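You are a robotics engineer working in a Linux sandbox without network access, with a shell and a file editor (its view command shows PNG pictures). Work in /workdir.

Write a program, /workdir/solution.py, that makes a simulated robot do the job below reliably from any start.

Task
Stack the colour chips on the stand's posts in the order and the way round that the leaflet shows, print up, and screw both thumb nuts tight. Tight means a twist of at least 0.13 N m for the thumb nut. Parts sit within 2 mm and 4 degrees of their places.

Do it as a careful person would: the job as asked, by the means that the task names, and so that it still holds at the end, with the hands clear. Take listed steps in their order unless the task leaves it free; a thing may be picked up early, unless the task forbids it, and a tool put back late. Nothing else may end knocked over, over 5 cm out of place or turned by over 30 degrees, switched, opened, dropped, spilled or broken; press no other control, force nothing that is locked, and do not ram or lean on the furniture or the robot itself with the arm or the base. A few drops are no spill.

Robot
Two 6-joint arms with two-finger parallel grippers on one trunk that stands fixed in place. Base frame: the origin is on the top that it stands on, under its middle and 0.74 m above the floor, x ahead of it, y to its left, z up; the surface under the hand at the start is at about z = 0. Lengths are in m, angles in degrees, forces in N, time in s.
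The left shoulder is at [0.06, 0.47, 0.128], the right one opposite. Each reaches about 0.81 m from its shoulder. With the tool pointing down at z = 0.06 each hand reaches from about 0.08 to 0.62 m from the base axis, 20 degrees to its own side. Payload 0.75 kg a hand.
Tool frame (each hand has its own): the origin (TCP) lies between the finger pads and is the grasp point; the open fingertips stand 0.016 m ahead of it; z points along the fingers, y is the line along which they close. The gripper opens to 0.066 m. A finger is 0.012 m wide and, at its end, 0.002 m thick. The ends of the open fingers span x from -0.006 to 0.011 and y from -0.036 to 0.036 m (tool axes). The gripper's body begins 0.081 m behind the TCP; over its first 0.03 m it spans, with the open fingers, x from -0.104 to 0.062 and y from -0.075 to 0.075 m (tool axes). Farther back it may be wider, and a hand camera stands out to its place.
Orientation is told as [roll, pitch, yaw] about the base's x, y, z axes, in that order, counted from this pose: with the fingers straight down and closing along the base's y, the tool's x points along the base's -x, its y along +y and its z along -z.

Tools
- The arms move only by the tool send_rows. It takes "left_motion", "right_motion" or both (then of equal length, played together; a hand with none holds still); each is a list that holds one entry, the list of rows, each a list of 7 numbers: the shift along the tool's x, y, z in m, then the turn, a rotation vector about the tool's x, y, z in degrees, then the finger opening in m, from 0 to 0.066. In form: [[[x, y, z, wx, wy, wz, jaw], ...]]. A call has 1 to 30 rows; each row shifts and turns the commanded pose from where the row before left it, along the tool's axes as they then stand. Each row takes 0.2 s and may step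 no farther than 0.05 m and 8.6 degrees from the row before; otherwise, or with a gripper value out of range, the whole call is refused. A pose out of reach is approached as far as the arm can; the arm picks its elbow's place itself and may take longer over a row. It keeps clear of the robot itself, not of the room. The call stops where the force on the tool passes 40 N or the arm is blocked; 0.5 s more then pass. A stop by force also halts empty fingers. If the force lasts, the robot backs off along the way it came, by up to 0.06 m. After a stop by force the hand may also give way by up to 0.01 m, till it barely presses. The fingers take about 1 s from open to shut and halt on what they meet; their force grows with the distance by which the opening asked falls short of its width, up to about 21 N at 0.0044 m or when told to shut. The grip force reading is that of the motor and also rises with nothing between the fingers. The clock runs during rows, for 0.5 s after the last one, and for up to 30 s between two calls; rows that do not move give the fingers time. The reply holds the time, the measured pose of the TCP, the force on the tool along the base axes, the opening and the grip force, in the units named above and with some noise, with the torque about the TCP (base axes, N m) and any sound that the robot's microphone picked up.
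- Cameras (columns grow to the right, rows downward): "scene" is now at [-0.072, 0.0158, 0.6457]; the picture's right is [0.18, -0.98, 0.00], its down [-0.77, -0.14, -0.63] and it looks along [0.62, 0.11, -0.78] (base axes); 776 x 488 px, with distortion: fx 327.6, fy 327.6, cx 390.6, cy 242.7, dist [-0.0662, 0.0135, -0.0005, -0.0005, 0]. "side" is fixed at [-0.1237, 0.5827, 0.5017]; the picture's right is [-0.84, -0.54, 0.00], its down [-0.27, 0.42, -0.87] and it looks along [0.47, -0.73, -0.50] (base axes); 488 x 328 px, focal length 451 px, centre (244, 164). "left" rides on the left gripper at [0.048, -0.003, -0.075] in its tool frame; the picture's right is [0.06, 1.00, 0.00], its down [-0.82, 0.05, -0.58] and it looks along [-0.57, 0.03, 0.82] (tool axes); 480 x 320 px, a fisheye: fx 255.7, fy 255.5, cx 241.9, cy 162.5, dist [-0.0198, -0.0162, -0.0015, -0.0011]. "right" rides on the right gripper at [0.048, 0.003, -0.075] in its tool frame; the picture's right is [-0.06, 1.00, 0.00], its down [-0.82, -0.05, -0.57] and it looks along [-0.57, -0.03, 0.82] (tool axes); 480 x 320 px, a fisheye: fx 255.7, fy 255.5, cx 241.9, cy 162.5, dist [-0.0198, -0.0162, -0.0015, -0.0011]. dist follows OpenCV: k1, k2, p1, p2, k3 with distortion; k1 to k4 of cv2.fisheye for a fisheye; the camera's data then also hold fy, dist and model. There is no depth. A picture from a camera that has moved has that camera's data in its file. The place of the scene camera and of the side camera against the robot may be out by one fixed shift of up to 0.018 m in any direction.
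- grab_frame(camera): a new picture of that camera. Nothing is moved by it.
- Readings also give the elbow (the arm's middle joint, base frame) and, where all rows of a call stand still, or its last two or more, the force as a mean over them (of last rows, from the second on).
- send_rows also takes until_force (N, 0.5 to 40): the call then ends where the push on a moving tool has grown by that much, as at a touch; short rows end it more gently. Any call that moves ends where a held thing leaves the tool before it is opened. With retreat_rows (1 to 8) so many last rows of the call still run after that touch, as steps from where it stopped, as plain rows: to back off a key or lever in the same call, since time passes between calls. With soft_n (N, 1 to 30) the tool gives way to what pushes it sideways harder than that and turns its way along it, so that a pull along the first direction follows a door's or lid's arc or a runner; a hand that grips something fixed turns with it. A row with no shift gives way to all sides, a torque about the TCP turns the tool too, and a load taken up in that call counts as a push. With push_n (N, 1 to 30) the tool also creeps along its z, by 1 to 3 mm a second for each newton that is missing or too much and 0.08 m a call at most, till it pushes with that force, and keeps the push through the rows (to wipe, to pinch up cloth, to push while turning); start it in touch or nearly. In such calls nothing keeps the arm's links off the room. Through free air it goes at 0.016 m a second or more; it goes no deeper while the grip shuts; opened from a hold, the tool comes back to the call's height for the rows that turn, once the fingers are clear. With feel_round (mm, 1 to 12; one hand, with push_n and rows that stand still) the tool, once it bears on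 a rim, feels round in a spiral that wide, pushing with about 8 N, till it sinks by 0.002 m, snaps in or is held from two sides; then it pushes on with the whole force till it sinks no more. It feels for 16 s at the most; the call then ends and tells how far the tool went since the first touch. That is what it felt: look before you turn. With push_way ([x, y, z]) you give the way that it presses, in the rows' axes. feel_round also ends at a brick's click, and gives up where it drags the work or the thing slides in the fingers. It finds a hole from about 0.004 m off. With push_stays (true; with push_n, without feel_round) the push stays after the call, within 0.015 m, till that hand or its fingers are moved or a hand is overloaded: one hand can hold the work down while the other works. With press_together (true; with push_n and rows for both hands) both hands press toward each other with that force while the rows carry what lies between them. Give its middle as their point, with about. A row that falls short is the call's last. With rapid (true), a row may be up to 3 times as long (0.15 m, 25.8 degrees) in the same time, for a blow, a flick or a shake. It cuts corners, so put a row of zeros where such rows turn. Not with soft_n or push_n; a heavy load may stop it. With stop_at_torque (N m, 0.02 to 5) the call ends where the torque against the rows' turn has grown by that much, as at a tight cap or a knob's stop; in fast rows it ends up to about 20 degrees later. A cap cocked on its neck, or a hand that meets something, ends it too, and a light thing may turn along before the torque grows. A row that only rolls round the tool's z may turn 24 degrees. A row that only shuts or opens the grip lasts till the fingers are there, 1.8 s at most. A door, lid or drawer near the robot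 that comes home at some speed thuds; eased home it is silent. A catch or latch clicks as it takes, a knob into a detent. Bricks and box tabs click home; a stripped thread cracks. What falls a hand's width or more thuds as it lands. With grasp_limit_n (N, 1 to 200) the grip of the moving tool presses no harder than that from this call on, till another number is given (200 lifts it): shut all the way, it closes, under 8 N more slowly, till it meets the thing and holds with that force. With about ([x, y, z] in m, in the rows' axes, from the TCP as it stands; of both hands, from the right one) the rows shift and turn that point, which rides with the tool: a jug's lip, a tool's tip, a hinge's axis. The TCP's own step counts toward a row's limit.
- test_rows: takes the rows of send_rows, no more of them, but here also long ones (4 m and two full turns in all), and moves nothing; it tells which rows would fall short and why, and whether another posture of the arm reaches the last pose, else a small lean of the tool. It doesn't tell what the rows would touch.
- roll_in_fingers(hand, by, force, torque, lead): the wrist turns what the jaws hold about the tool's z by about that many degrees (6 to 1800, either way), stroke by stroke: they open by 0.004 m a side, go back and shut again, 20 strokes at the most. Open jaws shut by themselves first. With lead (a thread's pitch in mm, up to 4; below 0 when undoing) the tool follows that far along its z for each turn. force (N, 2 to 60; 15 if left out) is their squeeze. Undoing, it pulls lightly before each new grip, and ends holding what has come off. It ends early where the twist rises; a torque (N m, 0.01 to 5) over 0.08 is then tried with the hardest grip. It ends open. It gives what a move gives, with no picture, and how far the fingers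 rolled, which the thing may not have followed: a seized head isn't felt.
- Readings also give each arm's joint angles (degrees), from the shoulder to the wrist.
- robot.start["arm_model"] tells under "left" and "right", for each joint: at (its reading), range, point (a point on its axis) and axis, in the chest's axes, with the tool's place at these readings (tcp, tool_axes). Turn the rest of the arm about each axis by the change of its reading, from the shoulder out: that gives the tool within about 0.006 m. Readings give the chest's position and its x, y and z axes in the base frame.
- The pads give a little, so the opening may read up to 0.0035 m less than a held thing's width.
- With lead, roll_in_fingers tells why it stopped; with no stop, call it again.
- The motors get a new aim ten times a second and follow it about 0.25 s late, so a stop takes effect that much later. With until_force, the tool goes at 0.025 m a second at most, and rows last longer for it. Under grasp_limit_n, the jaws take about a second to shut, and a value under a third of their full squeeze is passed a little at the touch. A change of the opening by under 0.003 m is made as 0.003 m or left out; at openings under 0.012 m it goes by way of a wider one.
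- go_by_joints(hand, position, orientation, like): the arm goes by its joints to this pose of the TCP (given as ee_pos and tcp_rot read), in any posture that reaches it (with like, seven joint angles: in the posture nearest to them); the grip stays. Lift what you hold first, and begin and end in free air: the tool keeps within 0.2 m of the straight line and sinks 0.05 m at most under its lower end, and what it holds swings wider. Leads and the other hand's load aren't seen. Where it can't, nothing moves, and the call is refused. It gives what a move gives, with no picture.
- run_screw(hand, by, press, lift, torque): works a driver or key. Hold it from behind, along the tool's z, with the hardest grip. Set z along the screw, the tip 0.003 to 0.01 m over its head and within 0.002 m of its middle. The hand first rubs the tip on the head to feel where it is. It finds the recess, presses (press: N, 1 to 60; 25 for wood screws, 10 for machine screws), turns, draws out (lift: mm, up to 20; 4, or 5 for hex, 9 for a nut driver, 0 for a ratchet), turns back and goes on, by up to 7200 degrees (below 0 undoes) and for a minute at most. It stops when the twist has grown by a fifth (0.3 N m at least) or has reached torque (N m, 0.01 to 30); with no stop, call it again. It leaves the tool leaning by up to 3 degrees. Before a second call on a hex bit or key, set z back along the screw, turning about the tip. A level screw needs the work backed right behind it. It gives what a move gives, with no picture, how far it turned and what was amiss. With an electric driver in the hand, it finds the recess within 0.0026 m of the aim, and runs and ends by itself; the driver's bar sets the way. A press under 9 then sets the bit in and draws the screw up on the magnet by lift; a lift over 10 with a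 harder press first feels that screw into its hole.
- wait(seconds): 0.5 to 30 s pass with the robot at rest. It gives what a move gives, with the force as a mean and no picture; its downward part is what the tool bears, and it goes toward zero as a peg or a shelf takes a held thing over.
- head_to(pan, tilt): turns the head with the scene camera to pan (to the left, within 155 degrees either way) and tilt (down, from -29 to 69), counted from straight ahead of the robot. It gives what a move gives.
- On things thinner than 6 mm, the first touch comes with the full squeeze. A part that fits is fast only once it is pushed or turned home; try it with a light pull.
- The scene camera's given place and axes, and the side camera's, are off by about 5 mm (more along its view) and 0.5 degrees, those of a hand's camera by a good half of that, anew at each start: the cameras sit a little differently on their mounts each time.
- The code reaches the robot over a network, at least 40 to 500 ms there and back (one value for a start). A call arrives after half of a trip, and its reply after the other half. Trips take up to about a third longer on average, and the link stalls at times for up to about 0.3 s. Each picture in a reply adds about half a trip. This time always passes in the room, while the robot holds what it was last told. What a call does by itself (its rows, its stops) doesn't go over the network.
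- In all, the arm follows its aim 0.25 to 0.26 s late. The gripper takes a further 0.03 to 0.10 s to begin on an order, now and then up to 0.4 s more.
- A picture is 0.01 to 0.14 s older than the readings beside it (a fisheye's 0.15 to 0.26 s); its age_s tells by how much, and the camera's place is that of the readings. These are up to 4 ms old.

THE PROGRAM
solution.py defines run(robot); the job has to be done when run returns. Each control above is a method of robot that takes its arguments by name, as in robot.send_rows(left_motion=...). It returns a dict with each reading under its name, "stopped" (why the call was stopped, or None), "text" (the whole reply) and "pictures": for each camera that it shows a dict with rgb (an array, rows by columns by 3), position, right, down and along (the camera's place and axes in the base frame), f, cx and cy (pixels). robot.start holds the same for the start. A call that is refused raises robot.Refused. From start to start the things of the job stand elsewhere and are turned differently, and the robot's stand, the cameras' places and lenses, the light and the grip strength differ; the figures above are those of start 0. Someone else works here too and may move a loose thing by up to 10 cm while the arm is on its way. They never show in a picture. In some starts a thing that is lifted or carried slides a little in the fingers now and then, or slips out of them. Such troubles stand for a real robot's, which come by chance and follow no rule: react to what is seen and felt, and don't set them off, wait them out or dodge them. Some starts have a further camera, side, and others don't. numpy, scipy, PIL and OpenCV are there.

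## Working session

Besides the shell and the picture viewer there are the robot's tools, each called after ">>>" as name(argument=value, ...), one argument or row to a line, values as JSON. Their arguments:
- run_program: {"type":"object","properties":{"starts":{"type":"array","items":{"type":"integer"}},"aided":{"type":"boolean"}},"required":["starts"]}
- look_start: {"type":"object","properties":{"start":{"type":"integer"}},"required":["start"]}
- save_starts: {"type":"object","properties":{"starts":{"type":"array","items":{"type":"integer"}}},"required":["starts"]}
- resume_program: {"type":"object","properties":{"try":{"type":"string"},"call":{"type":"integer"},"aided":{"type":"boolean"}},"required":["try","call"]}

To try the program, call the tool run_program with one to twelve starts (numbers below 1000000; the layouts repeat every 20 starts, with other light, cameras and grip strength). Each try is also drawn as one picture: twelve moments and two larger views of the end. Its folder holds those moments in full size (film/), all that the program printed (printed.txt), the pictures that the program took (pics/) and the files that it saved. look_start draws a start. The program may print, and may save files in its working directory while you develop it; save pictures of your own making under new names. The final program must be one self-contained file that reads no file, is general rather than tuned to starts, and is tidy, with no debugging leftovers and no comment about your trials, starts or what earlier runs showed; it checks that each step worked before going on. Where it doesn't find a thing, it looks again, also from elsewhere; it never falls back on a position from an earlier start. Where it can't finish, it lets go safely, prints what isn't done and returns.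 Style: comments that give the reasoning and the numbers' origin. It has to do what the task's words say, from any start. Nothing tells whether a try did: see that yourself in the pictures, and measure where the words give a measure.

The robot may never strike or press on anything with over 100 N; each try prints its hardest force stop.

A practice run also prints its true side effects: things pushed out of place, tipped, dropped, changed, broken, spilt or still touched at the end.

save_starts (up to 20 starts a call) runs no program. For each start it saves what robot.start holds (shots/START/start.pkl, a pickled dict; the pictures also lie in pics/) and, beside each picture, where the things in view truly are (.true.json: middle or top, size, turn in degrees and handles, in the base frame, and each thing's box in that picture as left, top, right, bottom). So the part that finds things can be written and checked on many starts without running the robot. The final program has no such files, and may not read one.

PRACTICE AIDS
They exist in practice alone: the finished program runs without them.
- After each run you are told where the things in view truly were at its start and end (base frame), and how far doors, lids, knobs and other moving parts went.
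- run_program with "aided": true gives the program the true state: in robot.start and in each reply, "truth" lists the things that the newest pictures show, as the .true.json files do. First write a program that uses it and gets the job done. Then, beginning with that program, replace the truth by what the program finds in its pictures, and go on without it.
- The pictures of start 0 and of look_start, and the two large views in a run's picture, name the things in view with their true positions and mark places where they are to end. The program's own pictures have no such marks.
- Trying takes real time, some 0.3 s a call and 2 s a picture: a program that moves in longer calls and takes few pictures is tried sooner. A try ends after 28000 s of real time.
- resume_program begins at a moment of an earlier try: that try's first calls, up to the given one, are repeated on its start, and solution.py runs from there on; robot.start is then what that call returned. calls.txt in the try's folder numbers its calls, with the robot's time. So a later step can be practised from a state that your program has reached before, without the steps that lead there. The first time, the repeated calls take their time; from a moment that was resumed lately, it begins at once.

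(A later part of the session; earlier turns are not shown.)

```bash
cd /workdir && cat src/0*.py src/1_geometry.py src/2_view.py
```

```text
import cv2
import numpy as np
from scipy.optimize import least_squares, linear_sum_assignment
from scipy.spatial.transform import Rotation

MM = 0.001
DEG = np.pi / 180
TURN = 2 * np.pi


# ---------------------------------------------------------------- poses (4 x 4)

def pose(shift=(0, 0, 0), turn=(0, 0, 0)):
    T = np.eye(4)
    T[:3, :3] = cv2.Rodrigues(np.array(turn, float))[0]
    T[:3, 3] = shift
    return T


def inv(T):
    return np.linalg.inv(T)


def carry(T, points):
    return np.asarray(points, float) @ T[:3, :3].T + T[:3, 3]


def nudged(T, d):
    """T shifted by d[:3] and turned about its own origin by d[3:], both in the outer axes."""
    out = pose(T[:3, 3] + d[:3], d[3:])
    out[:3, :3] = out[:3, :3] @ T[:3, :3]
    return out


def gap(T, goal):
    """The d for which nudged(T, d) is goal."""
    turn = Rotation.from_matrix(goal[:3, :3] @ T[:3, :3].T).as_rotvec()
    return np.r_[goal[:3, 3] - T[:3, 3], turn]


def raised(T, dz):
    return pose((0, 0, dz)) @ T


def at_height(T, z):
    return raised(T, z - T[2, 3])


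def flat(x, y, z, yaw=0.0):
    return pose((x, y, z), (0, 0, yaw))


def yaw_of(T):
    return np.arctan2(T[1, 0], T[0, 0])


def tilt_of(T):
    return np.arccos(np.clip(T[2, 2], -1, 1))


def spread(x, y, z, roll, pitch, yaw):
    """Covariance of a pose from its standard deviations in mm and degrees."""
    return np.diag(np.r_[np.array([x, y, z]) * MM, np.array([roll, pitch, yaw]) * DEG] ** 2 + 1e-12)


FINGERS_DOWN = np.diag([-1.0, 1.0, -1.0, 1.0])
NUDGED = spread(2, 2, 0, 0, 0, 2)        # the doubt about a loose thing that has been touched


# ---------------------------------------------------------------- shapes of the kit
# Dimensions in mm, by photogrammetry of the parts. A chip's x points to its neck, the
# stand's x to the narrow end of its pedestal, and the board's x away from the robot.

class Shape:
    """Upright prisms: points on their rims to look for, and boxes that hide other things.

    A rim point holds x, y, its outward normal and two heights: that of the sharpest edge
    when the side wall faces the camera, and when it faces away."""

    def __init__(self):
        self.rim = np.zeros((0, 6))
        self.boxes = []

    def points(self, xy, normal, z):
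        z = np.broadcast_to(z, (len(xy), 2))
        self.rim = np.vstack([self.rim, np.c_[xy * MM, normal, z * MM]])

    def line(self, a, b, z, step=2.0):
        """An edge from a to b, with the material on its left, and its mirror image in y."""
        a, b = np.array(a, float), np.array(b, float)
        length = np.linalg.norm(b - a)
        n = max(2, round(length / step))
        xy = a + (np.arange(n)[:, None] + 0.5) / n * (b - a)
        normal = np.tile([b[1] - a[1], a[0] - b[0]], (n, 1)) / length
        for side in (1, -1):
            self.points(xy * (1, side), normal * (1, side), z)

    def circle(self, x, radius, z, n, hole=False):
        angle = np.arange(n) * 2 * np.pi / n
        out = np.c_[np.cos(angle), np.sin(angle)]
        self.points(out * radius + (x, 0), -out if hole else out, z)

    def box(self, x, y, z):
        self.boxes.append(np.sort([x, y, z]).T * MM)


CHIP_WIDTH, CHIP_THICK = 42 * MM, 3.1 * MM
HOLES = np.array([[-31, 0, 0], [37, 0, 0]]) * MM         # a chip's origin is on its top face
POSTS = np.array([[-27, 0, 74], [41, 0, 74]]) * MM       # tips; heights count from the table
SEAT_X = POSTS[0, 0] - HOLES[0, 0]                       # a stacked chip's middle on the stand
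POST_TOP, PEDESTAL_TOP, RAIL_TOP, BOARD_TOP = 74 * MM, 30 * MM, 16 * MM, 8 * MM
BOARD_HALF = np.array([140, 335]) * MM
NUT_WIDTH, NUT_HEIGHT = 26 * MM, 14 * MM                 # a nut's origin is its middle
FREE_THREAD = 5.85 * TURN                                # a nut is on its seat after 6 turns
NUT_FOOT = np.array([[0, 0, -NUT_HEIGHT / 2]])
RACK_ROWS = (-65, 63)
RACK_PLACES = [flat(x * MM, y * MM, RAIL_TOP + CHIP_THICK)
               for x in RACK_ROWS for y in (-260, -186, -112, 112, 186, 260)]
CHIP_OUTLINE = [(-47, 16), (-45.5, 19.5), (-42, 21), (19.5, 21), (22, 19.5), (24, 17), (27, 10), (47, 10)]
CHIP_OUTLINE += [(x, -y) for x, y in reversed(CHIP_OUTLINE)]
# Rings round a nut, as radius and height: its top face, its knurled head and its collar.
NUT_HULL = np.array([(r * np.cos(a), r * np.sin(a), z) for a in np.arange(0, 360, 10) * DEG
                     for r, z in ((12.4, 7), (12.7, 6), (12.7, -2), (7, -7))]) * MM


def chip_shape():
    s = Shape()
    s.line((-47, 15), (-47, 0), 0)
    s.line((18, 21), (-41, 21), 0)
    s.line((26.2, 12), (24, 17), 0)
    s.line((45, 10), (29, 10), 0)
    s.line((47, 0), (47, 7.5), 0, 1.5)
    for hole in HOLES:
        s.circle(hole[0] / MM, 3.5, 0, 14, hole=True)
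    s.box((-47, 27), (-21, 21), (-3.1, 0))
    s.box((27, 47), (-10, 10), (-3.1, 0))
    return s


def stand_shape(chips=0):
    # The edges are bevelled, so they show about a millimetre inside the faces' heights.
    s = Shape()
    for a, b in (((-65, 41), (-65, 0)), ((61, 44.93), (-61, 44.93)), ((65, 0), (65, 41))):
        s.line(a, b, (9.0, 18.64))
    s.box((-65, 65), (-45, 45), (8, 20))
    s.box((-39, 23), (-15, 15), (20, 30))
    s.box((23, 49), (-8, 8), (20, 30))
    for post in POSTS / MM:
        s.box((post[0] - 3, post[0] + 3), (-3, 3), (30, 74))
    if chips:
        z = (30, 30 + chips * CHIP_THICK / MM)
        s.box((-43, 31), (-21, 21), z)
        s.box((31, 51), (-10, 10), z)
    else:
        for a, b in (((-38.8, 13), (-38.8, 0)), ((21, 14.8), (-37, 14.8)), ((23, 10), (23, 14)),
                     ((47.5, 8), (25, 8)), ((49.1, 0), (49.1, 7))):
            s.line(a, b, 29.35)
    return s


def board_shape():
    s = Shape()
    x, y = 139.85, 334.8
    for a, b in (((-x, 330), (-x, 0)), ((136, y), (-136, y)), ((x, 0), (x, 330))):
        s.line(a, b, (0.7, 7.3), 7)
    for rail in (row + dx for row in RACK_ROWS for dx in (-41, 27.95)):
        s.line((rail - 3, 283), (rail - 3, 89), 15.7, 4)
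        s.line((rail + 3, 89), (rail + 3, 283), 15.7, 4)
        s.line((rail - 2, 87), (rail + 2, 87), 15.7, 1)
        s.line((rail + 2, 285), (rail - 2, 285), 15.7, 1)
        for side in (1, -1):
            s.box((rail - 3, rail + 3), (87 * side, 285 * side), (8, 16))
    s.box((-140, 140), (-335, 335), (0, 8))
    return s


def block_shape(half, z):
    s = Shape()
    s.box((-half, half), (-half, half), z)
    return s


CHIP, BOARD = chip_shape(), board_shape()
NUT, POLE = block_shape(13, (-7, 7)), block_shape(30, (0, 700))

# Edges of one finger in tool axes, y counted outward from its gripping face: the inner
# side, the tip and the outer side. They were triangulated from the hand cameras.
FINGER_EDGES = np.array([[[-20.5, 4.8, -44], [-1, 0, 15.9]], [[0.4, 0, 15.9], [4.5, 0, 16]],
                         [[8, 0.9, 16], [19.6, 9, -48.2]]]) * MM
FINGER_OUTLINE = np.array([[-30, 6, -70], [-20.5, 4.8, -44], [-1, 0, 16], [8, 1, 16], [19, 24, -36],
                           [25, 32, -42], [25, 90, -42], [-30, 90, -70]]) * MM
PAD_X, TIP_Z = 2.4 * MM, 16 * MM                         # middle of a fingertip
TIPS = np.array([[PAD_X, 0, TIP_Z]])
WIDE_OPEN = 0.066


class Thing:
    def __init__(self, name, shape, T, doubt=None):
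        self.name, self.shape, self.T = name, shape, T
        self.doubt = doubt        # covariance of T; None holds the thing fixed in a fit
        self.seen = 0             # rim points that were in view in the last fit
        self.match = 0.0          # share of them that lay on an edge of the picture


# ---------------------------------------------------------------- pictures

class View:
    """A picture, its lens, and the camera's pose T in the frame that the caller works in."""

    def __init__(self, picture):
        self.rgb = np.asarray(picture["rgb"]).astype(np.float32)
        axes = np.column_stack([picture["right"], picture["down"], picture["along"]])
        self.told = pose(picture["position"], Rotation.from_matrix(axes).as_rotvec())
        self.T = self.told
        self.focal = np.array([picture["f"], picture.get("fy", picture["f"])])
        self.centre = np.array([picture["cx"], picture["cy"]])
        self.k = np.array(picture.get("dist", np.zeros(5)))
        self.fisheye = picture.get("model") == "fisheye"
        self.white = None         # the colour of a white thing, once the board has been found
        self.hidden = np.ones(self.rgb.shape[:2], np.uint8)
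        self.hidden[4:-4, 4:-4] = 0
        if self.fisheye:          # the image circle ends about one focal length from the centre
            rows, columns = np.indices(self.hidden.shape)
            self.hidden[np.hypot(columns - self.centre[0], rows - self.centre[1]) > self.focal[0]] = 1

    def lens(self, Q):
        """Pixels of points that are given in the camera's axes."""
        k = self.k
        if self.fisheye:
            r = np.hypot(Q[..., 0], Q[..., 1]) + 1e-12
            t = np.minimum(np.arctan2(r, Q[..., 2]), 1.45)
            bent = t * np.polyval([k[3], k[2], k[1], k[0], 1], t * t)
            return Q[..., :2] * (bent / r)[..., None] * self.focal + self.centre
        depth = np.maximum(Q[..., 2], 0.05)
        x, y = Q[..., 0] / depth, Q[..., 1] / depth
        r2 = x * x + y * y
        gain = np.polyval([k[4], k[1], k[0], 1], r2)
        bent = [x * gain + 2 * k[2] * x * y + k[3] * (r2 + 2 * x * x),
                y * gain + k[2] * (r2 + 2 * y * y) + 2 * k[3] * x * y]
        return np.stack(bent, -1) * self.focal + self.centre

    def project(self, X):
        return self.lens((X - self.T[:3, 3]) @ self.T[:3, :3])

    def across(self, X, tangent):
        """Pixels of edge points and the unit vectors across the edge there."""
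        uv = self.project(X)
        along = self.project(X + 1e-4 * tangent) - uv
        along /= np.linalg.norm(along, axis=1, keepdims=True) + 1e-12
        return uv, np.c_[-along[:, 1], along[:, 0]]

    def sample(self, uv, image=None):
        uv = np.clip(uv, -10, 10000).astype(np.float32)
        return cv2.remap(self.rgb if image is None else image, uv[..., 0], uv[..., 1],
                         cv2.INTER_CUBIC, borderMode=cv2.BORDER_REPLICATE)

    def index(self, uv):
        rows, columns = self.hidden.shape
        return (np.clip(uv[..., 1] + 0.5, 0, rows - 1).astype(int),
                np.clip(uv[..., 0] + 0.5, 0, columns - 1).astype(int))

    def shows(self, uv):
        return self.hidden[self.index(uv)] == 0

    def hide(self, outline, margin=5):
        """Mark what lies inside a polygon in space as not to be looked at."""
        share = np.linspace(0, 1, 8)[:, None]
        X = np.vstack([a + share * (b - a) for a, b in zip(outline, np.roll(outline, -1, 0))])
        uv = np.clip(self.project(X), -5000, 5000).round().astype(np.int32)
        cv2.fillPoly(self.hidden, [uv], 1)
        cv2.polylines(self.hidden, [uv], True, 1, 2 * margin)

    def nearest_edge(self, uv, normal, reach, image=None):
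        """Offset along each normal (px) of the strongest near edge, and its strength."""
        steps = np.arange(-reach - 1, reach + 1.01, 0.25)
        strip = np.atleast_3d(self.sample(uv[:, None] + steps[:, None] * normal[:, None], image))
        slope = np.linalg.norm(strip[:, 4:] - strip[:, :-4], axis=2)
        before, here, after, steps = slope[:, :-4], slope[:, 2:-2], slope[:, 4:], steps[4:-4]
        peak = (here >= slope[:, 1:-3]) & (here >= slope[:, 3:-1]) & (here > np.maximum(before, after))
        best = np.argmax(here * peak * np.exp(-0.6 * (steps / reach) ** 2), axis=1)
        a, b, c, found = (x[np.arange(len(uv)), best] for x in (before, here, after, peak))
        return steps[best] + np.clip(0.25 * (a - c) / (a - 2 * b + c - 1e-6), -0.3, 0.3), b * found


def rim_points(thing, eye):
    """A thing's rim points as they show from the point eye, and their tangents."""
    rim = thing.shape.rim
    facing = np.sum((carry(inv(thing.T), eye)[:2] - rim[:, :2]) * rim[:, 2:4], axis=1) > 0
    points = np.c_[rim[:, :2], np.where(facing, rim[:, 4], rim[:, 5])]
    tangents = np.c_[-rim[:, 3], rim[:, 2], np.zeros(len(rim))]
    return carry(thing.T, points), tangents @ thing.T[:3, :3].T


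def unblocked(X, eye, things, owner=None):
    """Which of the points X no thing's box hides from eye, with 1.5 mm to spare."""
    clear = np.ones(len(X), bool)
    spare = np.array([1.5, 1.5, 0]) * MM
    for number, thing in enumerate(things):
        back = inv(thing.T)
        start = carry(back, X)
        way = carry(back, eye) - start + 1e-12
        for low, high in thing.shape.boxes:
            a, b = (low - spare - start) / way, (high + spare - start) / way
            enter, leave = np.minimum(a, b).max(axis=1), np.maximum(a, b).min(axis=1)
            hit = (leave > enter) & (leave > 0.002)
            if owner is not None:                    # a rim lies on its own box
                hit &= (owner != number) | (enter > 0)
            clear &= ~hit
    return clear


def visible_rims(view, things, blockers=()):
    eye = view.T[:3, 3]
    rims = [rim_points(thing, eye) for thing in things]
    X, tangent = (np.vstack(part) for part in zip(*rims))
    owner = np.repeat(np.arange(len(things)), [len(rim[0]) for rim in rims])
    uv, normal = view.across(X, tangent)
    keep = np.flatnonzero(view.shows(uv))
    keep = keep[unblocked(X[keep], eye, list(things) + list(blockers), owner[keep])]
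    return X[keep], uv[keep], normal[keep], owner[keep]


def pose_slopes(view, X, normal, origin):
    """How far (px) each edge point moves across its edge when nudged about origin."""
    uv = view.project(X)
    G = np.column_stack([np.sum((view.project(X + step) - uv) * normal, axis=1)
                         for step in 1e-6 * np.eye(3)]) / 1e-6
    return np.c_[G, np.cross(X - origin, G)]


EDGE_STRENGTH = 9.0     # grey levels a pixel: above the cameras' grain
EDGE_NOISE = 0.5        # px; single edges are better, but neighbours share their errors


def fit(view, things, view_doubt=None, reaches=(6, 4, 2.5, 1.5, 1.5), blockers=(), image=None):
    """Move the camera and the things, as far as their doubts allow, till their rims lie on
    the picture's edges. Returns the covariances that remain, the camera's first."""
    bodies = [view] + list(things)
    doubts = [view_doubt] + [thing.doubt for thing in things]
    free = [i for i, doubt in enumerate(doubts) if doubt is not None]
    before = [body.T for body in bodies]
    prior = np.zeros((6 * len(free),) * 2)
    for j, i in enumerate(free):
        prior[6 * j:6 * j + 6, 6 * j:6 * j + 6] = inv(doubts[i])
    information = prior
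    for thing in things:
        thing.seen, thing.match = 0, 0.0
    for reach in reaches:
        X, uv, normal, owner = visible_rims(view, things, blockers)
        if len(X) < 10:
            break
        offset, strength = view.nearest_edge(uv, normal, reach, image)
        J = np.zeros((len(X), len(prior)))
        for j, i in enumerate(free):
            mine = owner == i - 1 if i else slice(None)
            slopes = pose_slopes(view, X[mine], normal[mine], bodies[i].T[:3, 3])
            J[mine, 6 * j:6 * j + 6] = slopes if i else -slopes
        trust = (strength > EDGE_STRENGTH) * np.minimum(strength / (4 * EDGE_STRENGTH), 1)
        back = np.concatenate([gap(bodies[i].T, before[i]) for i in free])
        step = np.zeros(len(prior))
        for width in reach / np.array([1.5, 2.5, 4, 4, 4]):      # Cauchy weights, ever stricter
            weight = trust / (1 + ((offset - J @ step) / width) ** 2) / EDGE_NOISE ** 2
            information = (J.T * weight) @ J + prior
            step = np.linalg.solve(information, (J.T * weight) @ offset + prior @ back)
        for j, i in enumerate(free):
            bodies[i].T = nudged(bodies[i].T, step[6 * j:6 * j + 6])
        on_edge = (strength > EDGE_STRENGTH) & (np.abs(offset - J @ step) < 0.7)
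        for number, thing in enumerate(things):
            thing.seen = int(np.sum(owner == number))
            thing.match = np.sum(on_edge[owner == number]) / max(thing.seen, 1)
    left = inv(information)
    for j, i in enumerate(free):
        doubts[i] = left[6 * j:6 * j + 6, 6 * j:6 * j + 6]
    return doubts


def overall_match(things):
    return sum(t.match * t.seen for t in things) / max(sum(t.seen for t in things), 1)


def swing_onto(view, things, span, blockers=()):
    """First guesses for a fit: the camera turned, within span, so that most rims meet edges."""
    X, _, normal, _ = visible_rims(view, things, blockers)
    stride = len(X) // 300 + 1
    X, normal = X[::stride], normal[::stride]
    soft = cv2.GaussianBlur(view.rgb, (0, 0), 2.5)
    gx, gy = cv2.Sobel(soft, -1, 1, 0) / 8, cv2.Sobel(soft, -1, 0, 1) / 8
    angles = np.arange(-span, span + 1e-6, DEG)
    turns = np.stack(np.meshgrid(angles, angles, angles[::2]), -1).reshape(-1, 3)
    axes = view.T[:3, :3] @ Rotation.from_rotvec(turns).as_matrix()
    at = view.index(view.lens((X - view.T[:3, 3]) @ axes))
    slope = np.linalg.norm(gx[at] * normal[:, :1] + gy[at] * normal[:, 1:], axis=2)
    score = (np.minimum(slope, 10) * (view.hidden[at] == 0)).sum(axis=1)
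    guesses = []
    for _ in range(3):
        best = turns[np.argmax(score)]
        guesses.append(view.T @ pose(turn=best))
        score[np.linalg.norm(turns - best, axis=1) < 2.5 * DEG] = 0
    return guessescat: 'src/0*.py': No such file or directory
```

```bash
cd /workdir && cat src/3_find.py
```

```text
# ---------------------------------------------------------------- finding things anywhere

class Plan:
    """A picture resampled onto the x-y plane of the pose T, where shapes have their true size."""

    def __init__(self, view, T, half, pixel=2 * MM):
        self.T, self.pixel = T, pixel
        x, y = np.meshgrid(*(np.arange(-h, h, pixel) for h in half))
        self.xy = np.dstack([x, y])
        self.points = carry(T, np.dstack([x, y, 0 * x]))
        uv = view.project(self.points)
        self.rgb, self.shown = np.maximum(view.sample(uv), 0), view.shows(uv)

    def stencil(self, polygon, yaw, radius):
        """A polygon (mm) drawn about the middle of a square image."""
        n = int(radius * MM / self.pixel) + 1
        corners = np.array(polygon) @ flat(0, 0, 0, yaw)[:2, :2].T * MM / self.pixel + n
        image = np.zeros((2 * n + 1,) * 2, np.uint8)
        cv2.fillPoly(image, [(corners * 16).round().astype(np.int32)], 1, shift=4)
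        return image

    def search(self, likeness, outline, yaws, band=8):
        """The best poses of an outline (mm) with likeness 1 in a band inside it and 0 in a band outside,
        one for each yaw, as (score, pose), the best first. What is hidden counts for nothing."""
        image = np.where(self.shown, likeness - 0.5, 0).astype(np.float32)
        radius = np.linalg.norm(outline, axis=1).max() + band
        brush = cv2.getStructuringElement(cv2.MORPH_ELLIPSE, (2 * int(band * MM / self.pixel) + 1,) * 2)
        found = []
        for yaw in yaws:
            whole = self.stencil(outline, yaw, radius)
            inside, around = whole - cv2.erode(whole, brush), cv2.dilate(whole, brush) - whole
            score = cv2.filter2D(image, -1, inside / inside.sum() - around / around.sum(),
                                 borderType=cv2.BORDER_CONSTANT)
            best = np.unravel_index(np.argmax(score), score.shape)
            found.append((score[best], self.T @ flat(*self.xy[best], 0, yaw)))
        return sorted(found, key=lambda item: -item[0])


def rectangle(x, y):
    return [(-x, -y), (x, -y), (x, y), (-x, y)]


# Colours as shares of white, the medians over all cameras. The board serves as a grey card.
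CHIP_COLOURS = {
    "black": (0.17, 0.16, 0.16), "blue": (0.20, 0.33, 0.84), "brown": (0.55, 0.28, 0.17),
    "green": (0.33, 0.70, 0.23), "orange": (1.07, 0.60, 0.15), "pink": (1.06, 0.70, 0.88),
    "purple": (0.57, 0.28, 0.79), "red": (0.80, 0.18, 0.17), "teal": (0.18, 0.69, 0.73),
    "white": (1.09, 1.08, 1.12), "yellow": (1.05, 0.92, 0.15)}
BOARD_GREY, STAND_GREY, RAIL_WOOD = (0.47, 0.47, 0.50), (0.31, 0.31, 0.31), (0.88, 0.73, 0.56)
SCENE_DOUBT = spread(12, 12, 12, 0.7, 0.7, 0.7)      # its mount's play and its fixed shift together


def white_of(view):
    plan = Plan(view, flat(0, 0, BOARD_TOP), BOARD_HALF, 5 * MM)
    return np.median(plan.rgb[plan.shown], axis=0) / BOARD_GREY


def colour_gaps(rgb, colours):
    """Distances to the colours, allowing for light that is a quarter dimmer or a fifth brighter."""
    gaps = []
    for colour in np.array(list(colours)):
        light = np.clip(rgb @ colour / (colour @ colour), 0.75, 1.2)
        gaps.append(np.linalg.norm(rgb - light[..., None] * colour, axis=-1))
    return np.array(gaps)


def has_colour(rgb, name):
    colours = [*CHIP_COLOURS.values(), BOARD_GREY, STAND_GREY, RAIL_WOOD]
    return colour_gaps(rgb, colours).argmin(axis=0) == list(CHIP_COLOURS).index(name)


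def colour_share(view, chip):
    """How much of the chip's face, where the chip is thought to be, shows its colour."""
    face = Plan(view, chip.T @ flat(-12 * MM, 0, 0), (31 * MM, 18 * MM))
    return np.sum(has_colour(face.rgb / view.white, chip.name) & face.shown) / max(face.shown.sum(), 1)


def is_there(view, chip):
    """Whether the last fit saw the chip. Gloss may rob half of its face of the colour."""
    return chip.seen > 40 and chip.match > 0.55 and colour_share(view, chip) > 0.3


def find_board(view):
    """The board's pose in the base frame, from the scene camera: a dark plate on a light table."""
    plan = Plan(view, flat(0.35, 0, BOARD_TOP), (0.4, 0.75), 4 * MM)
    grey = plan.rgb.min(axis=2)
    dark = np.clip(2 - 2 * grey / np.percentile(grey[plan.shown], 90), 0, 1)      # half as light
    score, T = plan.search(dark, rectangle(*BOARD_HALF / MM), np.arange(-40, 41, 2) * DEG, 16)[0]
    board = Thing("board", BOARD, at_height(T, 0), spread(10, 10, 0, 0, 0, 2))
    fit(view, [board], SCENE_DOUBT, (5, 4, 3, 2, 1.5, 1.5))
    if score < 0.2 or board.match < 0.45:
        return None
    view.T = inv(board.T) @ view.T
    view.white = white_of(view)
    return board.T


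def find_stand(view, shape):
    """The stand is darker than the board, and its white lettering marks the wide end."""
    plan = Plan(view, flat(0, 0, 0.016), BOARD_HALF)
    dark = np.clip(2 - 2 * (plan.rgb / view.white / BOARD_GREY).max(axis=2), 0, 1)
    score, T = plan.search(dark, rectangle(66, 45), np.arange(0, 180, 4) * DEG)[0]

    def lettering(T):
        strips = [Plan(view, at_height(T, 0.02) @ flat(-0.054, y, 0), (0.007, 0.008), MM) for y in (-0.027, 0.027)]
        return min(strip.rgb.std() for strip in strips)

    T = max(T, T @ flat(0, 0, 0, np.pi), key=lettering)
    stand = Thing("stand", shape, at_height(T, 0), spread(4, 4, 0, 0, 0, 4))
    fit(view, [stand], None, (4, 2.5, 1.5, 1.5))
    return stand if score > 0.1 and stand.match > 0.4 else None


def find_chip(view, name, middle, half, heights):
    """The chip of that colour within half of middle, at any yaw and near one of the heights."""
    found = []
    for z in heights:
        plan = Plan(view, flat(*middle, z), half)
        found += plan.search(has_colour(plan.rgb / view.white, name), CHIP_OUTLINE, np.arange(0, 360, 6) * DEG)[:3]
    # The scene camera is too far off to tell height and tilt.
    doubt = spread(4, 4, 6, 10, 10, 4) if view.fisheye else spread(4, 4, 0, 0, 0, 4)
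    chips = [Thing(name, CHIP, T, doubt) for score, T in found if score > 0.4]
    for chip in chips:
        fit(view, [chip], None, (8, 6, 4, 2.5, 1.5, 1.5) if view.fisheye else (2.5, 1.5, 1.5))
    return max(chips, key=lambda chip: chip.match * chip.seen, default=None)


def fit_held_chip(view, chip):
    """Where the chip sits in the fingers (all in tool axes). Tells whether it matched."""
    image = view.rgb
    if np.ptp(CHIP_COLOURS[chip.name]) > 0.2:        # gloss on the bevel is white, so mute white
        image = 2 * view.rgb - 1.6 * view.rgb.mean(axis=2, keepdims=True)
    before, tries = chip.T, []
    chip.doubt = spread(2, 0.7, 1.5, 2, 3, 1.5)
    for slid in (False, True):
        chip.T = slid_chip(view, chip.name, before) if slid else before
        fit(view, [chip], None, (5, 4, 2.5, 1.5, 1.5), image=image)
        tries.append((chip.match, chip.T))
    chip.match, T = max(tries, key=lambda item: item[0])
    chip.T = T if chip.match > 0.5 else before
    return chip.match > 0.5


def slid_chip(view, name, T):
    """A chip can slide along the pads and swing between them. Of such poses near T, this is the
    one with most of the chip's colour 1.5 mm inside its rim and least of it 1.5 mm outside."""
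    face = cv2.GaussianBlur(has_colour(view.rgb / view.white, name) - 0.5, (0, 0), 2) * (view.hidden == 0)
    rim = np.c_[CHIP.rim[:, :2], CHIP.rim[:, 4]]
    out = np.c_[CHIP.rim[:, 2:4], np.zeros(len(rim))] * 1.5 * MM
    slides = np.array([(x, 0, z) for x in range(-20, 21) for z in range(-8, 9)]) * MM
    found = []
    for swing in np.arange(-40, 41, 2) * DEG:
        swung = nudged(T, np.r_[0, 0, 0, 0, swing, 0])
        inside, outside = (face[view.index(view.project(carry(swung, X) + slides[:, None]))].sum(axis=1)
                           for X in (rim - out, rim + out))
        best = np.argmax(inside - outside)
        found.append((inside[best] - outside[best], pose(slides[best]) @ swung))
    return max(found, key=lambda item: item[0])[1]


def brass_mask(view, plan):
    def morphed(mask, operation, width):
        brush = cv2.getStructuringElement(cv2.MORPH_ELLIPSE, (int(width * MM / plan.pixel) | 1,) * 2)
        return cv2.morphologyEx(mask.astype(np.uint8), operation, brush)

    red, green, blue = cv2.split(plan.rgb / view.white)
    # In light and in shade, brass has under three quarters as much blue as red and green.
    brass = (blue < 0.77 * (red + green) / 2 - 0.03) & (green > 0.48 * red) & (green < 1.15 * red)
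    glare = morphed(brass, cv2.MORPH_CLOSE, 24) & (plan.rgb.max(axis=2) > 235)
    # Close the gaps between the knurls, and drop the rails, whose wood is yellowish too.
    return morphed(morphed(brass | glare, cv2.MORPH_CLOSE, 3), cv2.MORPH_OPEN, 9)


def brass_patches(view, plan):
    """Outlines (in the plan's x and y) of the brass-coloured patches that have a nut's size."""
    patches = []
    for contour in cv2.findContours(brass_mask(view, plan), cv2.RETR_EXTERNAL, cv2.CHAIN_APPROX_NONE)[0]:
        short, long = np.sort(cv2.minAreaRect(contour)[1]) * plan.pixel / NUT_WIDTH
        if short > 0.35 and 0.75 < long < 1.8:
            patches.append(plan.xy[contour[:, 0, 1], contour[:, 0, 0]])
    return patches


def find_nuts(view, middle, half):
    plan = Plan(view, flat(*middle, 0.012), half, MM)
    return [plan.T @ flat(*patch.mean(axis=0), 0) for patch in brass_patches(view, plan)]


COMPASS = np.array([(np.cos(a), np.sin(a)) for a in np.arange(0, 360, 15) * DEG]).T


def nut_silhouette(view, T):
    """The eye and how far the nut near T reaches each way, as seen against the plane of T."""
    plan = Plan(view, T, (0.04, 0.04), 0.3 * MM)
    patches = [p for p in brass_patches(view, plan) if np.linalg.norm(p.mean(axis=0)) < 0.016]
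    return (T, view.T[:3, 3], (patches[0] @ COMPASS).max(axis=0)) if patches else None


def fit_nut(silhouettes, guess, free):
    """The nut's pose that explains the silhouettes, changed only in the parts of a nudge that free
    lists, and its misfit: about 1 when they are met to 0.4 mm."""
    basis = np.diag([MM] * 3 + [DEG] * 3)[free]

    def misfits(d):
        hull, out = carry(nudged(guess, d @ basis), NUT_HULL), []
        for T, eye, reach in silhouettes:
            X, eye = carry(inv(T), hull), carry(inv(T), eye)
            cast = eye[:2] + (X - eye)[:, :2] * eye[2] / (eye[2] - X[:, 2:])
            out.append(((cast @ COMPASS).max(axis=0) - reach) / (0.4 * MM))
        return np.concatenate(out)

    best = least_squares(misfits, np.zeros(len(free)), loss="soft_l1", max_nfev=30, ftol=1e-3)
    return 2 * best.cost / len(best.fun), nudged(guess, best.x @ basis)


def resting(T, ground):
    """A nut's pose T, brought down onto the height ground."""
    return raised(T, ground - carry(T, NUT_HULL)[:, 2].min())


def follow_nut(view, nut):
    """Shift the nut, level, onto its silhouette. Tells whether it has one."""
    silhouette = nut_silhouette(view, flat(*nut.T[:3, 3]))
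    if silhouette:
        nut.T = fit_nut([silhouette], nut.T, [0, 1])[1]
    return silhouette is not None


def nut_pose(silhouettes, ground_at):
    """The misfit and pose of the best of the ways in which a nut can rest: upright, on its head,
    on its side, or tipped by 35 degrees onto the rims of its collar and its head."""
    middle = fit_nut(silhouettes, silhouettes[0][0], [0, 1, 2])[1]
    grounds = {ground_at(middle @ flat(*way * 8 * MM, 0)) for way in COMPASS.T[::6]}    # it may be at an edge
    fits = []
    for tilt, yaw in [(0, 0), (180, 0)] + [(tilt, yaw) for tilt in (35, 90) for yaw in (0, 90, 180, 270)]:
        guess = middle @ flat(0, 0, 0, yaw * DEG) @ pose(turn=(0, -tilt * DEG, 0))
        free = [0, 1, 5] if tilt % 180 else [0, 1]
        fits += [fit_nut(silhouettes, resting(guess, ground), free) for ground in grounds]
    nut_pose.fits = fits
    return min(fits, key=lambda item: item[0])


# The leaflet: an A3 sheet that leans back behind the board, with 5 x 3 panels under a title.
# Places in mm from a panel's upper left corner; each step's chip hovers over the stand.
PANEL_PITCH = np.array([80.5, 88.7])
PANEL_STAND = [(3, 67), (35, 84), (76, 59), (56, 50), (56, 30), (16, 38), (20, 56)]
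PANEL_CHIPS = [(36, 39.5 - 0.55 * step) for step in range(11)]      # higher as the stack grows
PANEL_PAPER = (27, 16)


def read_leaflet(view):
    """The chips' colours in the order of panels 2 to 12, or None."""
    pixel = 2.5
    corners = np.array([(column, row) for row in range(3) for column in range(5)]) * PANEL_PITCH + (0, 28)
    ink = np.zeros((int(295 / pixel), int(403 / pixel)), np.float32)
    title, top_view = [(5, 6), (287, 6), (287, 24), (5, 24)], np.add(rectangle(23, 34), (40, 48))
    drawings = [corner + PANEL_STAND for corner in (*corners[:13], corners[13] - (0, 10))]
    for polygon in drawings + [corners[14] + top_view, title]:
        cv2.fillPoly(ink, [np.int32(np.multiply(polygon, 16 / pixel))], 1, shift=4)
    upright = pose(turn=Rotation.from_euler("xz", (-118, -90), degrees=True).as_rotvec())
    found = []
    for x in np.arange(0.16, 0.37, 0.015):
        for yaw in np.arange(-12, 13, 2) * DEG:
            plan = Plan(view, flat(x, 0, 0.133, yaw) @ upright, (0.45, 0.18), pixel * MM)
            score = -cv2.matchTemplate(plan.rgb.min(axis=2), ink, cv2.TM_CCOEFF_NORMED)
            best = np.unravel_index(np.argmax(score), score.shape)
            found.append((score[best], plan.T @ flat(*plan.xy[best], 0)))
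    score, sheet = max(found, key=lambda item: item[0])

    def colour_at(place):
        patch = Plan(view, sheet @ flat(*place * MM, 0), (7 * MM, 4 * MM), MM)
        return np.median(patch.rgb, axis=(0, 1))

    printed = np.array([colour_at(corner + chip) / colour_at(corner + PANEL_PAPER)
                        for corner, chip in zip(corners[1:], PANEL_CHIPS)])
    gaps = colour_gaps(printed * 1.1, CHIP_COLOURS.values()).T      # paper is as light as the white chip
    steps, colours = linear_sum_assignment(gaps)
    if score < 0.5 or gaps[steps, colours].max() > 0.3:
        return None
    return [list(CHIP_COLOURS)[i] for i in colours]
```

```bash
cd /workdir && cat src/4_arm.py
```

```text
# ---------------------------------------------------------------- arms

class Trouble(Exception):
    """A step did not work; the caller looks again or gives up."""


SHOULDER, WRIST = np.eye(6)[[1, 5]]
# How far each joint's aim can lead it before it breaks loose (from single-joint ramps).
FRICTION = np.array([0.22, 1.05, 0.7, 0.45, 0.55, 0.42]) * DEG
WIGGLE = FRICTION * (1.6, -1.6, -1.6, 2.6, 1.8, 1.8)       # the first swing is upward
WRIST_STIFFNESS = 0.14 / DEG       # N m; the slope of the torque reading, without that reading's noise
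STRETCHED = 11 * DEG         # the elbow's reading when the arm is straight
ROLL_END = 160 * DEG         # the last joint stops at 175 degrees either way
TRAVEL_Z = 0.115             # the fingertips then pass 25 mm over the posts


def steps_for(way, shift, turn):
    return int(max(np.linalg.norm(way[:3]) / shift, np.linalg.norm(way[3:]) / turn)) + 1


def row_pose(row):
    return pose(row[:3], row[3:6] * DEG)


class Chain:
    """An arm's kinematics as its motors know them (robot.start["arm_model"])."""

    def __init__(self, start, hand):
        model = start["arm_model"][hand]
        self.used = [i for i, axis in enumerate(model["axis"]) if np.any(axis)]
        chest = np.array([0, 0, start["chest position"][2]])
        self.home = np.radians(model["at"])[self.used]
        self.limits = np.radians(model["range"])[self.used]
        self.points = np.array(model["point"])[self.used] + chest
        self.axes = np.array(model["axis"])[self.used]
        self.axes /= np.linalg.norm(self.axes, axis=1, keepdims=True)
        turn = Rotation.from_matrix(np.transpose(model["tool_axes"])).as_rotvec()
        self.tool = pose(model["tcp"] + chest, turn)

    def forward(self, q):
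        """The tool's pose and its Jacobian."""
        T, axes, points = np.eye(4), [], []
        for axis, point, angle in zip(self.axes, self.points, q - self.home):
            axes.append(T[:3, :3] @ axis)
            points.append(carry(T, point))
            joint = pose(point, axis * angle)
            joint[:3, 3] -= joint[:3, :3] @ point
            T = T @ joint
        T = T @ self.tool
        return T, np.c_[np.cross(axes, T[:3, 3] - points), axes].T


class Arm:
    """Moves one hand to poses in the board's frame.

    The readings are off by some millimetres and degrees. A Kalman filter learns that error
    from the hand's pictures; its state is a shift and turn of the base (0:6), the joints'
    offsets (6:12), a shift and turn of the tool (12:18) and the sag of shoulder and elbow."""

    def __init__(self, robot, hand):
        self.robot, self.hand = robot, hand
        self.chain = Chain(robot.start, hand)
        self.base = np.eye(4)                    # the robot's base in the board's frame
        self.error = np.zeros(20)
        self.doubt = np.diag(np.r_[[10 * MM] * 3, [0.7 * DEG] * 3, np.array([1, 1, 1, 2, 2, 3]) * DEG,
                                   np.array([0.5, 0.5, 3]) * MM, [0.5 * DEG] * 3, [1.5 * DEG] * 2] ** 2)
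        self.command = self.chain.tool           # the commanded pose, where the next row starts
        self.was_stopped = False
        self.sag = np.array([0, -0.2, -0.1, 0.1, 0, 0]) * DEG      # command less angle, at rest
        self.jaw = WIDE_OPEN
        self.held = None                         # a Thing whose pose is in tool axes
        self.read(robot.start)
        self.told_mounts = [inv(self.reading) @ View(robot.start["pictures"][hand]).told]
        self.mount = self.told_mounts[0]         # the camera's true pose in tool axes
        self.last_look = self.q
        self.white = None                        # as this hand's camera sees it

    def read(self, reply):
        """Joint angles from all the readings: the place is told to 0.1 mm, angles to 0.1 degree."""
        turn = Rotation.from_euler("xyz", reply[self.hand + "_tcp_rot"], degrees=True)
        self.reading = pose(reply[self.hand + "_ee_pos"], turn.as_rotvec()) @ FINGERS_DOWN
        self.q = self.joints_at(self.reading, np.radians(reply[self.hand + "_joint angles"])[self.chain.used])
        self.opening = reply[self.hand + "_opening"]
        self.reply = reply

    def joints_at(self, reading, near):
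        for _ in range(3):
            T, J = self.chain.forward(near)
            near = near + np.linalg.solve(J.T @ J + 1e-6 * np.eye(6), J.T @ gap(T, reading))
        return near

    def model(self, q):
        """The tool's true pose for motor angles q, its Jacobian, and its slopes in the state."""
        e = self.error
        lever = self.chain.forward(q)[1][2, 1:3]
        T, J = self.chain.forward(q + e[6:12] + np.r_[0, lever * e[18:], 0, 0, 0])
        base = nudged(self.base, e[:6])
        T = base @ T @ pose(e[12:15], e[15:18])
        J = np.kron(np.eye(2), base[:3, :3]) @ J
        by_base = np.eye(6)
        by_base[:3, 3:] = np.cross(T[:3, 3] - base[:3, 3], np.eye(3))
        return T, J, np.c_[by_base, J, np.kron(np.eye(2), T[:3, :3]), J[:, 1:3] * lever]

    @property
    def aim(self):
        return self.joints_at(self.command, self.q)

    @property
    def tool(self):
        return self.model(self.q)[0]

    def solve(self, goal, q=None):
        """Joint angles for a pose, near q or else with the elbow up, or None."""
        if q is None:
            T = inv(self.base) @ goal @ FINGERS_DOWN
            x, y = (T[:3, 3] - self.chain.points[0])[:2]
            swing = np.arctan2(y, x)
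            q = np.array([swing, 30 * DEG, 70 * DEG, 0, 80 * DEG, yaw_of(flat(0, 0, 0, swing - yaw_of(T)))])
        low, high = self.chain.limits[:, 0] + 3 * DEG, self.chain.limits[:, 1] - 3 * DEG
        low[2] = STRETCHED + 6 * DEG
        for _ in range(20):
            T, J, _ = self.model(q)
            miss = gap(T, goal)
            if np.abs(miss).max() < 1e-5:
                return q
            step = np.linalg.solve(J.T @ J + 1e-6 * np.eye(6), J.T @ miss)
            q = np.clip(q + step / max(1, np.abs(step).max() / 0.5), low, high)
        return None

    def reaches(self, goal):
        """Whether goal and the place over it leave the elbow and the wrist room for corrections."""
        for T in (at_height(goal, TRAVEL_Z), goal):
            q = self.solve(T)
            if q is None or q[2] < STRETCHED + 25 * DEG or abs(q[5]) > ROLL_END:
                return False
        return True

    # -- looking

    def picture(self):
        """A picture in tool axes with the fingers masked."""
        view = View(self.robot.grab_frame(camera=self.hand)["pictures"][self.hand])
        # The picture's own pose is fresher than the last reading, as the joints creep.
        self.told_mounts.append(inv(self.reading) @ view.told)
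        first = self.told_mounts[0]
        told_mount = nudged(first, np.median([gap(first, m) for m in self.told_mounts[-40:]], axis=0))
        self.q = self.joints_at(view.told @ inv(told_mount), self.q)
        view.T, view.white = self.mount, self.white
        for side in (1, -1):
            view.hide((FINGER_OUTLINE + (0, self.opening / 2, 0)) * (1, side, 1))
        return view

    def find_mount(self):
        """Where the camera truly sits, from the outline of the open fingers."""
        view = self.picture()
        dark = 40 * np.log(np.minimum(view.rgb.max(axis=2), 80) + 10)   # mutes the background
        X, tangent = [], []
        for side in (1, -1):
            for (a, b), n in zip((FINGER_EDGES + (0, self.opening / 2, 0)) * (1, side, 1), (24, 8, 24)):
                X.extend(a + np.linspace(0.05, 0.93, n)[:, None] * (b - a))
                tangent.extend([b - a] * n)
        X, tangent = np.array(X), np.array(tangent)
        results = []
        for dz in (0, 6 * MM, -6 * MM):
            view.T = self.mount @ pose((0, 0, dz))
            for reach in (16, 12, 8, 6, 4, 3, 2, 2):
                uv, normal = view.across(X, tangent)
                offset, strength = view.nearest_edge(uv, normal, reach, dark)
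                J = -pose_slopes(view, X, normal, view.T[:3, 3])[:, :3]
                weight = (strength > 4) / (1 + (3 * offset / reach) ** 2)
                step = np.linalg.solve((J.T * weight) @ J + 1e5 * np.eye(3), (J.T * weight) @ offset)
                view.T = pose(step) @ view.T
            results.append((np.mean((strength > 4) & (np.abs(offset) < 0.8)), view.T))
        match, mount = max(results, key=lambda result: result[0])
        if match > 0.5:
            self.mount = mount
        return match > 0.5

    def locate(self, view, things):
        """Fit a picture from this hand to the things and learn the arm's error from it.
        The view is left in the board's frame. Tells whether the picture matched."""
        # What the model leaves out grows with the way from the last picture.
        way = min(np.abs(self.q - self.last_look).max() / (15 * DEG), 1)
        base_and_wrist = np.ix_([0, 1, 2, 9, 10, 11], [0, 1, 2, 9, 10, 11])
        self.doubt[base_and_wrist] += spread(*[0.15 + 0.5 * way] * 3, *[0.03 + 0.12 * way] * 3)
        self.last_look = self.q
        tool, _, H = self.model(self.q)
        expected = tool @ self.mount
        H[:3] += np.cross(H[3:].T, expected[:3, 3] - tool[:3, 3]).T
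        S = H @ self.doubt @ H.T
        poses = [thing.T for thing in things]

        def attempt(guess, doubt, reaches):
            view.T = guess
            for thing, T in zip(things, poses):
                thing.T = T
            left = fit(view, things, doubt, reaches, self.blockers(guess))
            return overall_match(things), view.T, left

        match, _, left = attempt(expected, S, (6, 4, 2.5, 1.5, 1.5))
        if match < 0.5 or np.trace(S[3:, 3:]) > (2 * DEG) ** 2:
            view.T, loose = expected, S + spread(5, 5, 5, 3, 3, 3)
            guesses = [expected] + swing_onto(view, things, 9 * DEG, self.blockers(expected))
            best = max((attempt(g, loose, (12, 9, 6, 4, 2.5)) for g in guesses), key=lambda a: a[0])
            match, _, left = attempt(best[1], loose, (4, 2.5, 1.5, 1.5))
            if match < 0.4:
                view.T = expected
                for thing, T in zip(things, poses):
                    thing.T = T
                return False
        gain = self.doubt @ H.T @ inv(S)
        for _ in range(3):                       # the first correction is too big to be linear
            self.error += gain @ gap(self.tool @ self.mount, view.T)
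        self.doubt -= gain @ (S - left[0]) @ gain.T
        for thing, T, doubt in zip(things, poses, left[1:]):
            # A glimpse of one edge, or a jump of three deviations, is more likely a neighbour's edge.
            if thing.seen < 55 or thing.match < 0.55 or np.linalg.norm(gap(T, thing.T)[:3]) > 6 * MM:
                thing.T = T
            elif doubt is not None:
                thing.doubt = doubt + spread(0.05, 0.05, 0, 0, 0, 0.04)
        return True

    def blockers(self, camera):
        if self.held is None:
            return []
        return [Thing(self.held.name, self.held.shape, camera @ inv(self.mount) @ self.held.T)]

    # -- moving

    def call(self, control, **arguments):
        """Run one of the robot's controls. Any stop is trouble."""
        try:
            self.read(control(**arguments))
        except self.robot.Refused as refusal:
            raise Trouble("a move was refused: %s" % refusal)
        stop = self.reply["stopped"] or ("out of reach" if "out of reach" in self.reply["text"] else "")
        if stop:
            self.command, self.was_stopped = self.reading, True      # it goes on from about where it stands
            raise Trouble("the %s hand: %s" % (self.hand, stop))

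    def send(self, rows, **options):
        for first in range(0, len(rows), 30):
            part = np.array(rows[first:first + 30])
            self.jaw = part[-1, 6]
            self.call(self.robot.send_rows, **{self.hand + "_motion": [part.tolist()]}, **options)
            for row in part:
                self.command = self.command @ row_pose(row)

    def restart(self):
        """After a stop the command is known only roughly. Naming a pose outright makes it exact again."""
        if self.was_stopped:
            self.command, self.was_stopped = self.reading, False
            told = {"position": "_ee_pos", "orientation": "_tcp_rot", "like": "_joint angles"}
            self.call(self.robot.go_by_joints, hand=self.hand,
                      **{name: list(self.reply[self.hand + key]) for name, key in told.items()})

    def play(self, path, jaws=None):
        """Aim the joints at each set of angles in path in turn, with one row each where a row may
        go that far. The robot rounds the rows, so each one makes up for the rounding of the last."""
        rows, command, last = [], self.command, self.aim
        for q, jaw in zip(path, np.broadcast_to(self.jaw if jaws is None else jaws, len(path))):
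            n = steps_for(gap(command, self.chain.forward(q)[0]), 0.048, 8.2 * DEG)
            for last in np.linspace(last, q, n + 1)[1:]:
                step = gap(np.eye(4), inv(command) @ self.chain.forward(last)[0])
                rows.append(np.r_[step[:3].round(4), (step[3:] / DEG).round(2), jaw])
                command = command @ row_pose(rows[-1])
        self.send(rows)

    def path_through(self, goals, step):
        """Joint angles along straight lines. The last joint is turned apart from the others,
        since the short way round may lead through its stop."""
        path = [self.q]
        for goal in goals:
            start, end = path[-1], self.solve(goal)
            if end is None:
                raise Trouble("out of the %s hand's reach" % self.hand)
            q = start * (1 - WRIST)
            T = self.model(q)[0]
            way = gap(T, self.model(end * (1 - WRIST))[0])
            n = max(steps_for(way, step, 7 * DEG), int(abs(end[5] - start[5]) / (7 * DEG)))
            for share in np.arange(1, n + 1) / n:
                q = self.solve(nudged(T, way * share), q)
                if q is None:
                    raise Trouble("the way is out of the %s hand's reach" % self.hand)
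                path.append(q * (1 - WRIST) + (start + (end - start) * share) * WRIST)

    def go(self, *goals, step=0.03, jaw=None):
        """Move through the goals, with each joint's aim ahead of it by most of its friction."""
        path = self.path_through(goals, step)
        aims = path[1:] + self.sag + 0.7 * FRICTION * np.tanh(np.diff(path, axis=0) / (0.05 * DEG))
        self.play([*aims, aims[-1]], jaw)

    def poise(self, goal, height, jaw=None):
        """Come to rest that high over goal, so that the shoulder alone can take the tool there.
        A fading wiggle that starts wider than the friction leaves each joint on its aim."""
        q = self.solve(goal)
        if q is None:
            raise Trouble("out of the %s hand's reach" % self.hand)
        over = self.model(q + SHOULDER * height / self.model(q)[1][2, 1])[0]
        path = self.path_through([over], 0.02)[1:] + self.sag
        self.play([*path, *(path[-1] + WIGGLE * (-1) ** i * (1 - i / 18) for i in range(19))], jaw)
        self.sag += 0.3 * (self.aim - self.q - self.sag)

    def miss(self, goal, points):
        """By how much the points (tool axes) will miss their places when the shoulder lowers them."""
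        tool, J, _ = self.model(self.q)
        landing = self.model(self.q + SHOULDER * (goal[2, 3] - tool[2, 3]) / J[2, 1])[0]
        return np.linalg.norm((carry(landing, points) - carry(goal, points))[:, :2], axis=1).max()

    def lower(self, z, within=1.5 * MM, press=0.7 * DEG):
        """Lower the tool to height z by the shoulder, while friction holds the other joints.
        The aim gets no more than press beyond the friction. Tells whether the tool got there."""
        for attempt in range(5):
            tool, J, _ = self.model(self.q)
            lead = self.aim[1] - self.q[1] - self.sag[1]
            if tool[2, 3] < z + within or lead > FRICTION[1] + press - 0.15 * DEG:
                break
            way = (z - tool[2, 3]) / J[2, 1]
            way = min(way, FRICTION[1] + press - lead) if attempt else way + 0.7 * FRICTION[1] - lead
            n = int(abs(way) / (0.4 * DEG)) + 1
            self.play([self.aim + SHOULDER * way * min(i / n, 1) for i in range(1, n + 2)])
        return self.tool[2, 3] < z + within

    def rise(self):
        """Straight up to the height for travel, the first centimetres slowly."""
        if self.tool[2, 3] < TRAVEL_Z - 0.01:
            self.go(at_height(self.tool, TRAVEL_Z), step=0.012)

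    def grip(self, jaw):
        """Stop pushing on anything, then set the fingers."""
        self.play([self.q + self.sag] * 3, [self.jaw, jaw, jaw])

    def roll(self, angle, jaw, **options):
        """Set the fingers, then turn the last joint alone; a row may roll 24 degrees.
        Returns the torque that its motor is left with."""
        n = int(abs(angle) / (23 * DEG)) + 1
        turns = [0] * int(jaw != self.jaw) + [round(angle / n / DEG, 2)] * n + [0]
        self.send([(0, 0, 0, 0, 0, turn, jaw) for turn in turns], **options)
        return WRIST_STIFFNESS * (self.aim[5] - self.q[5])
```

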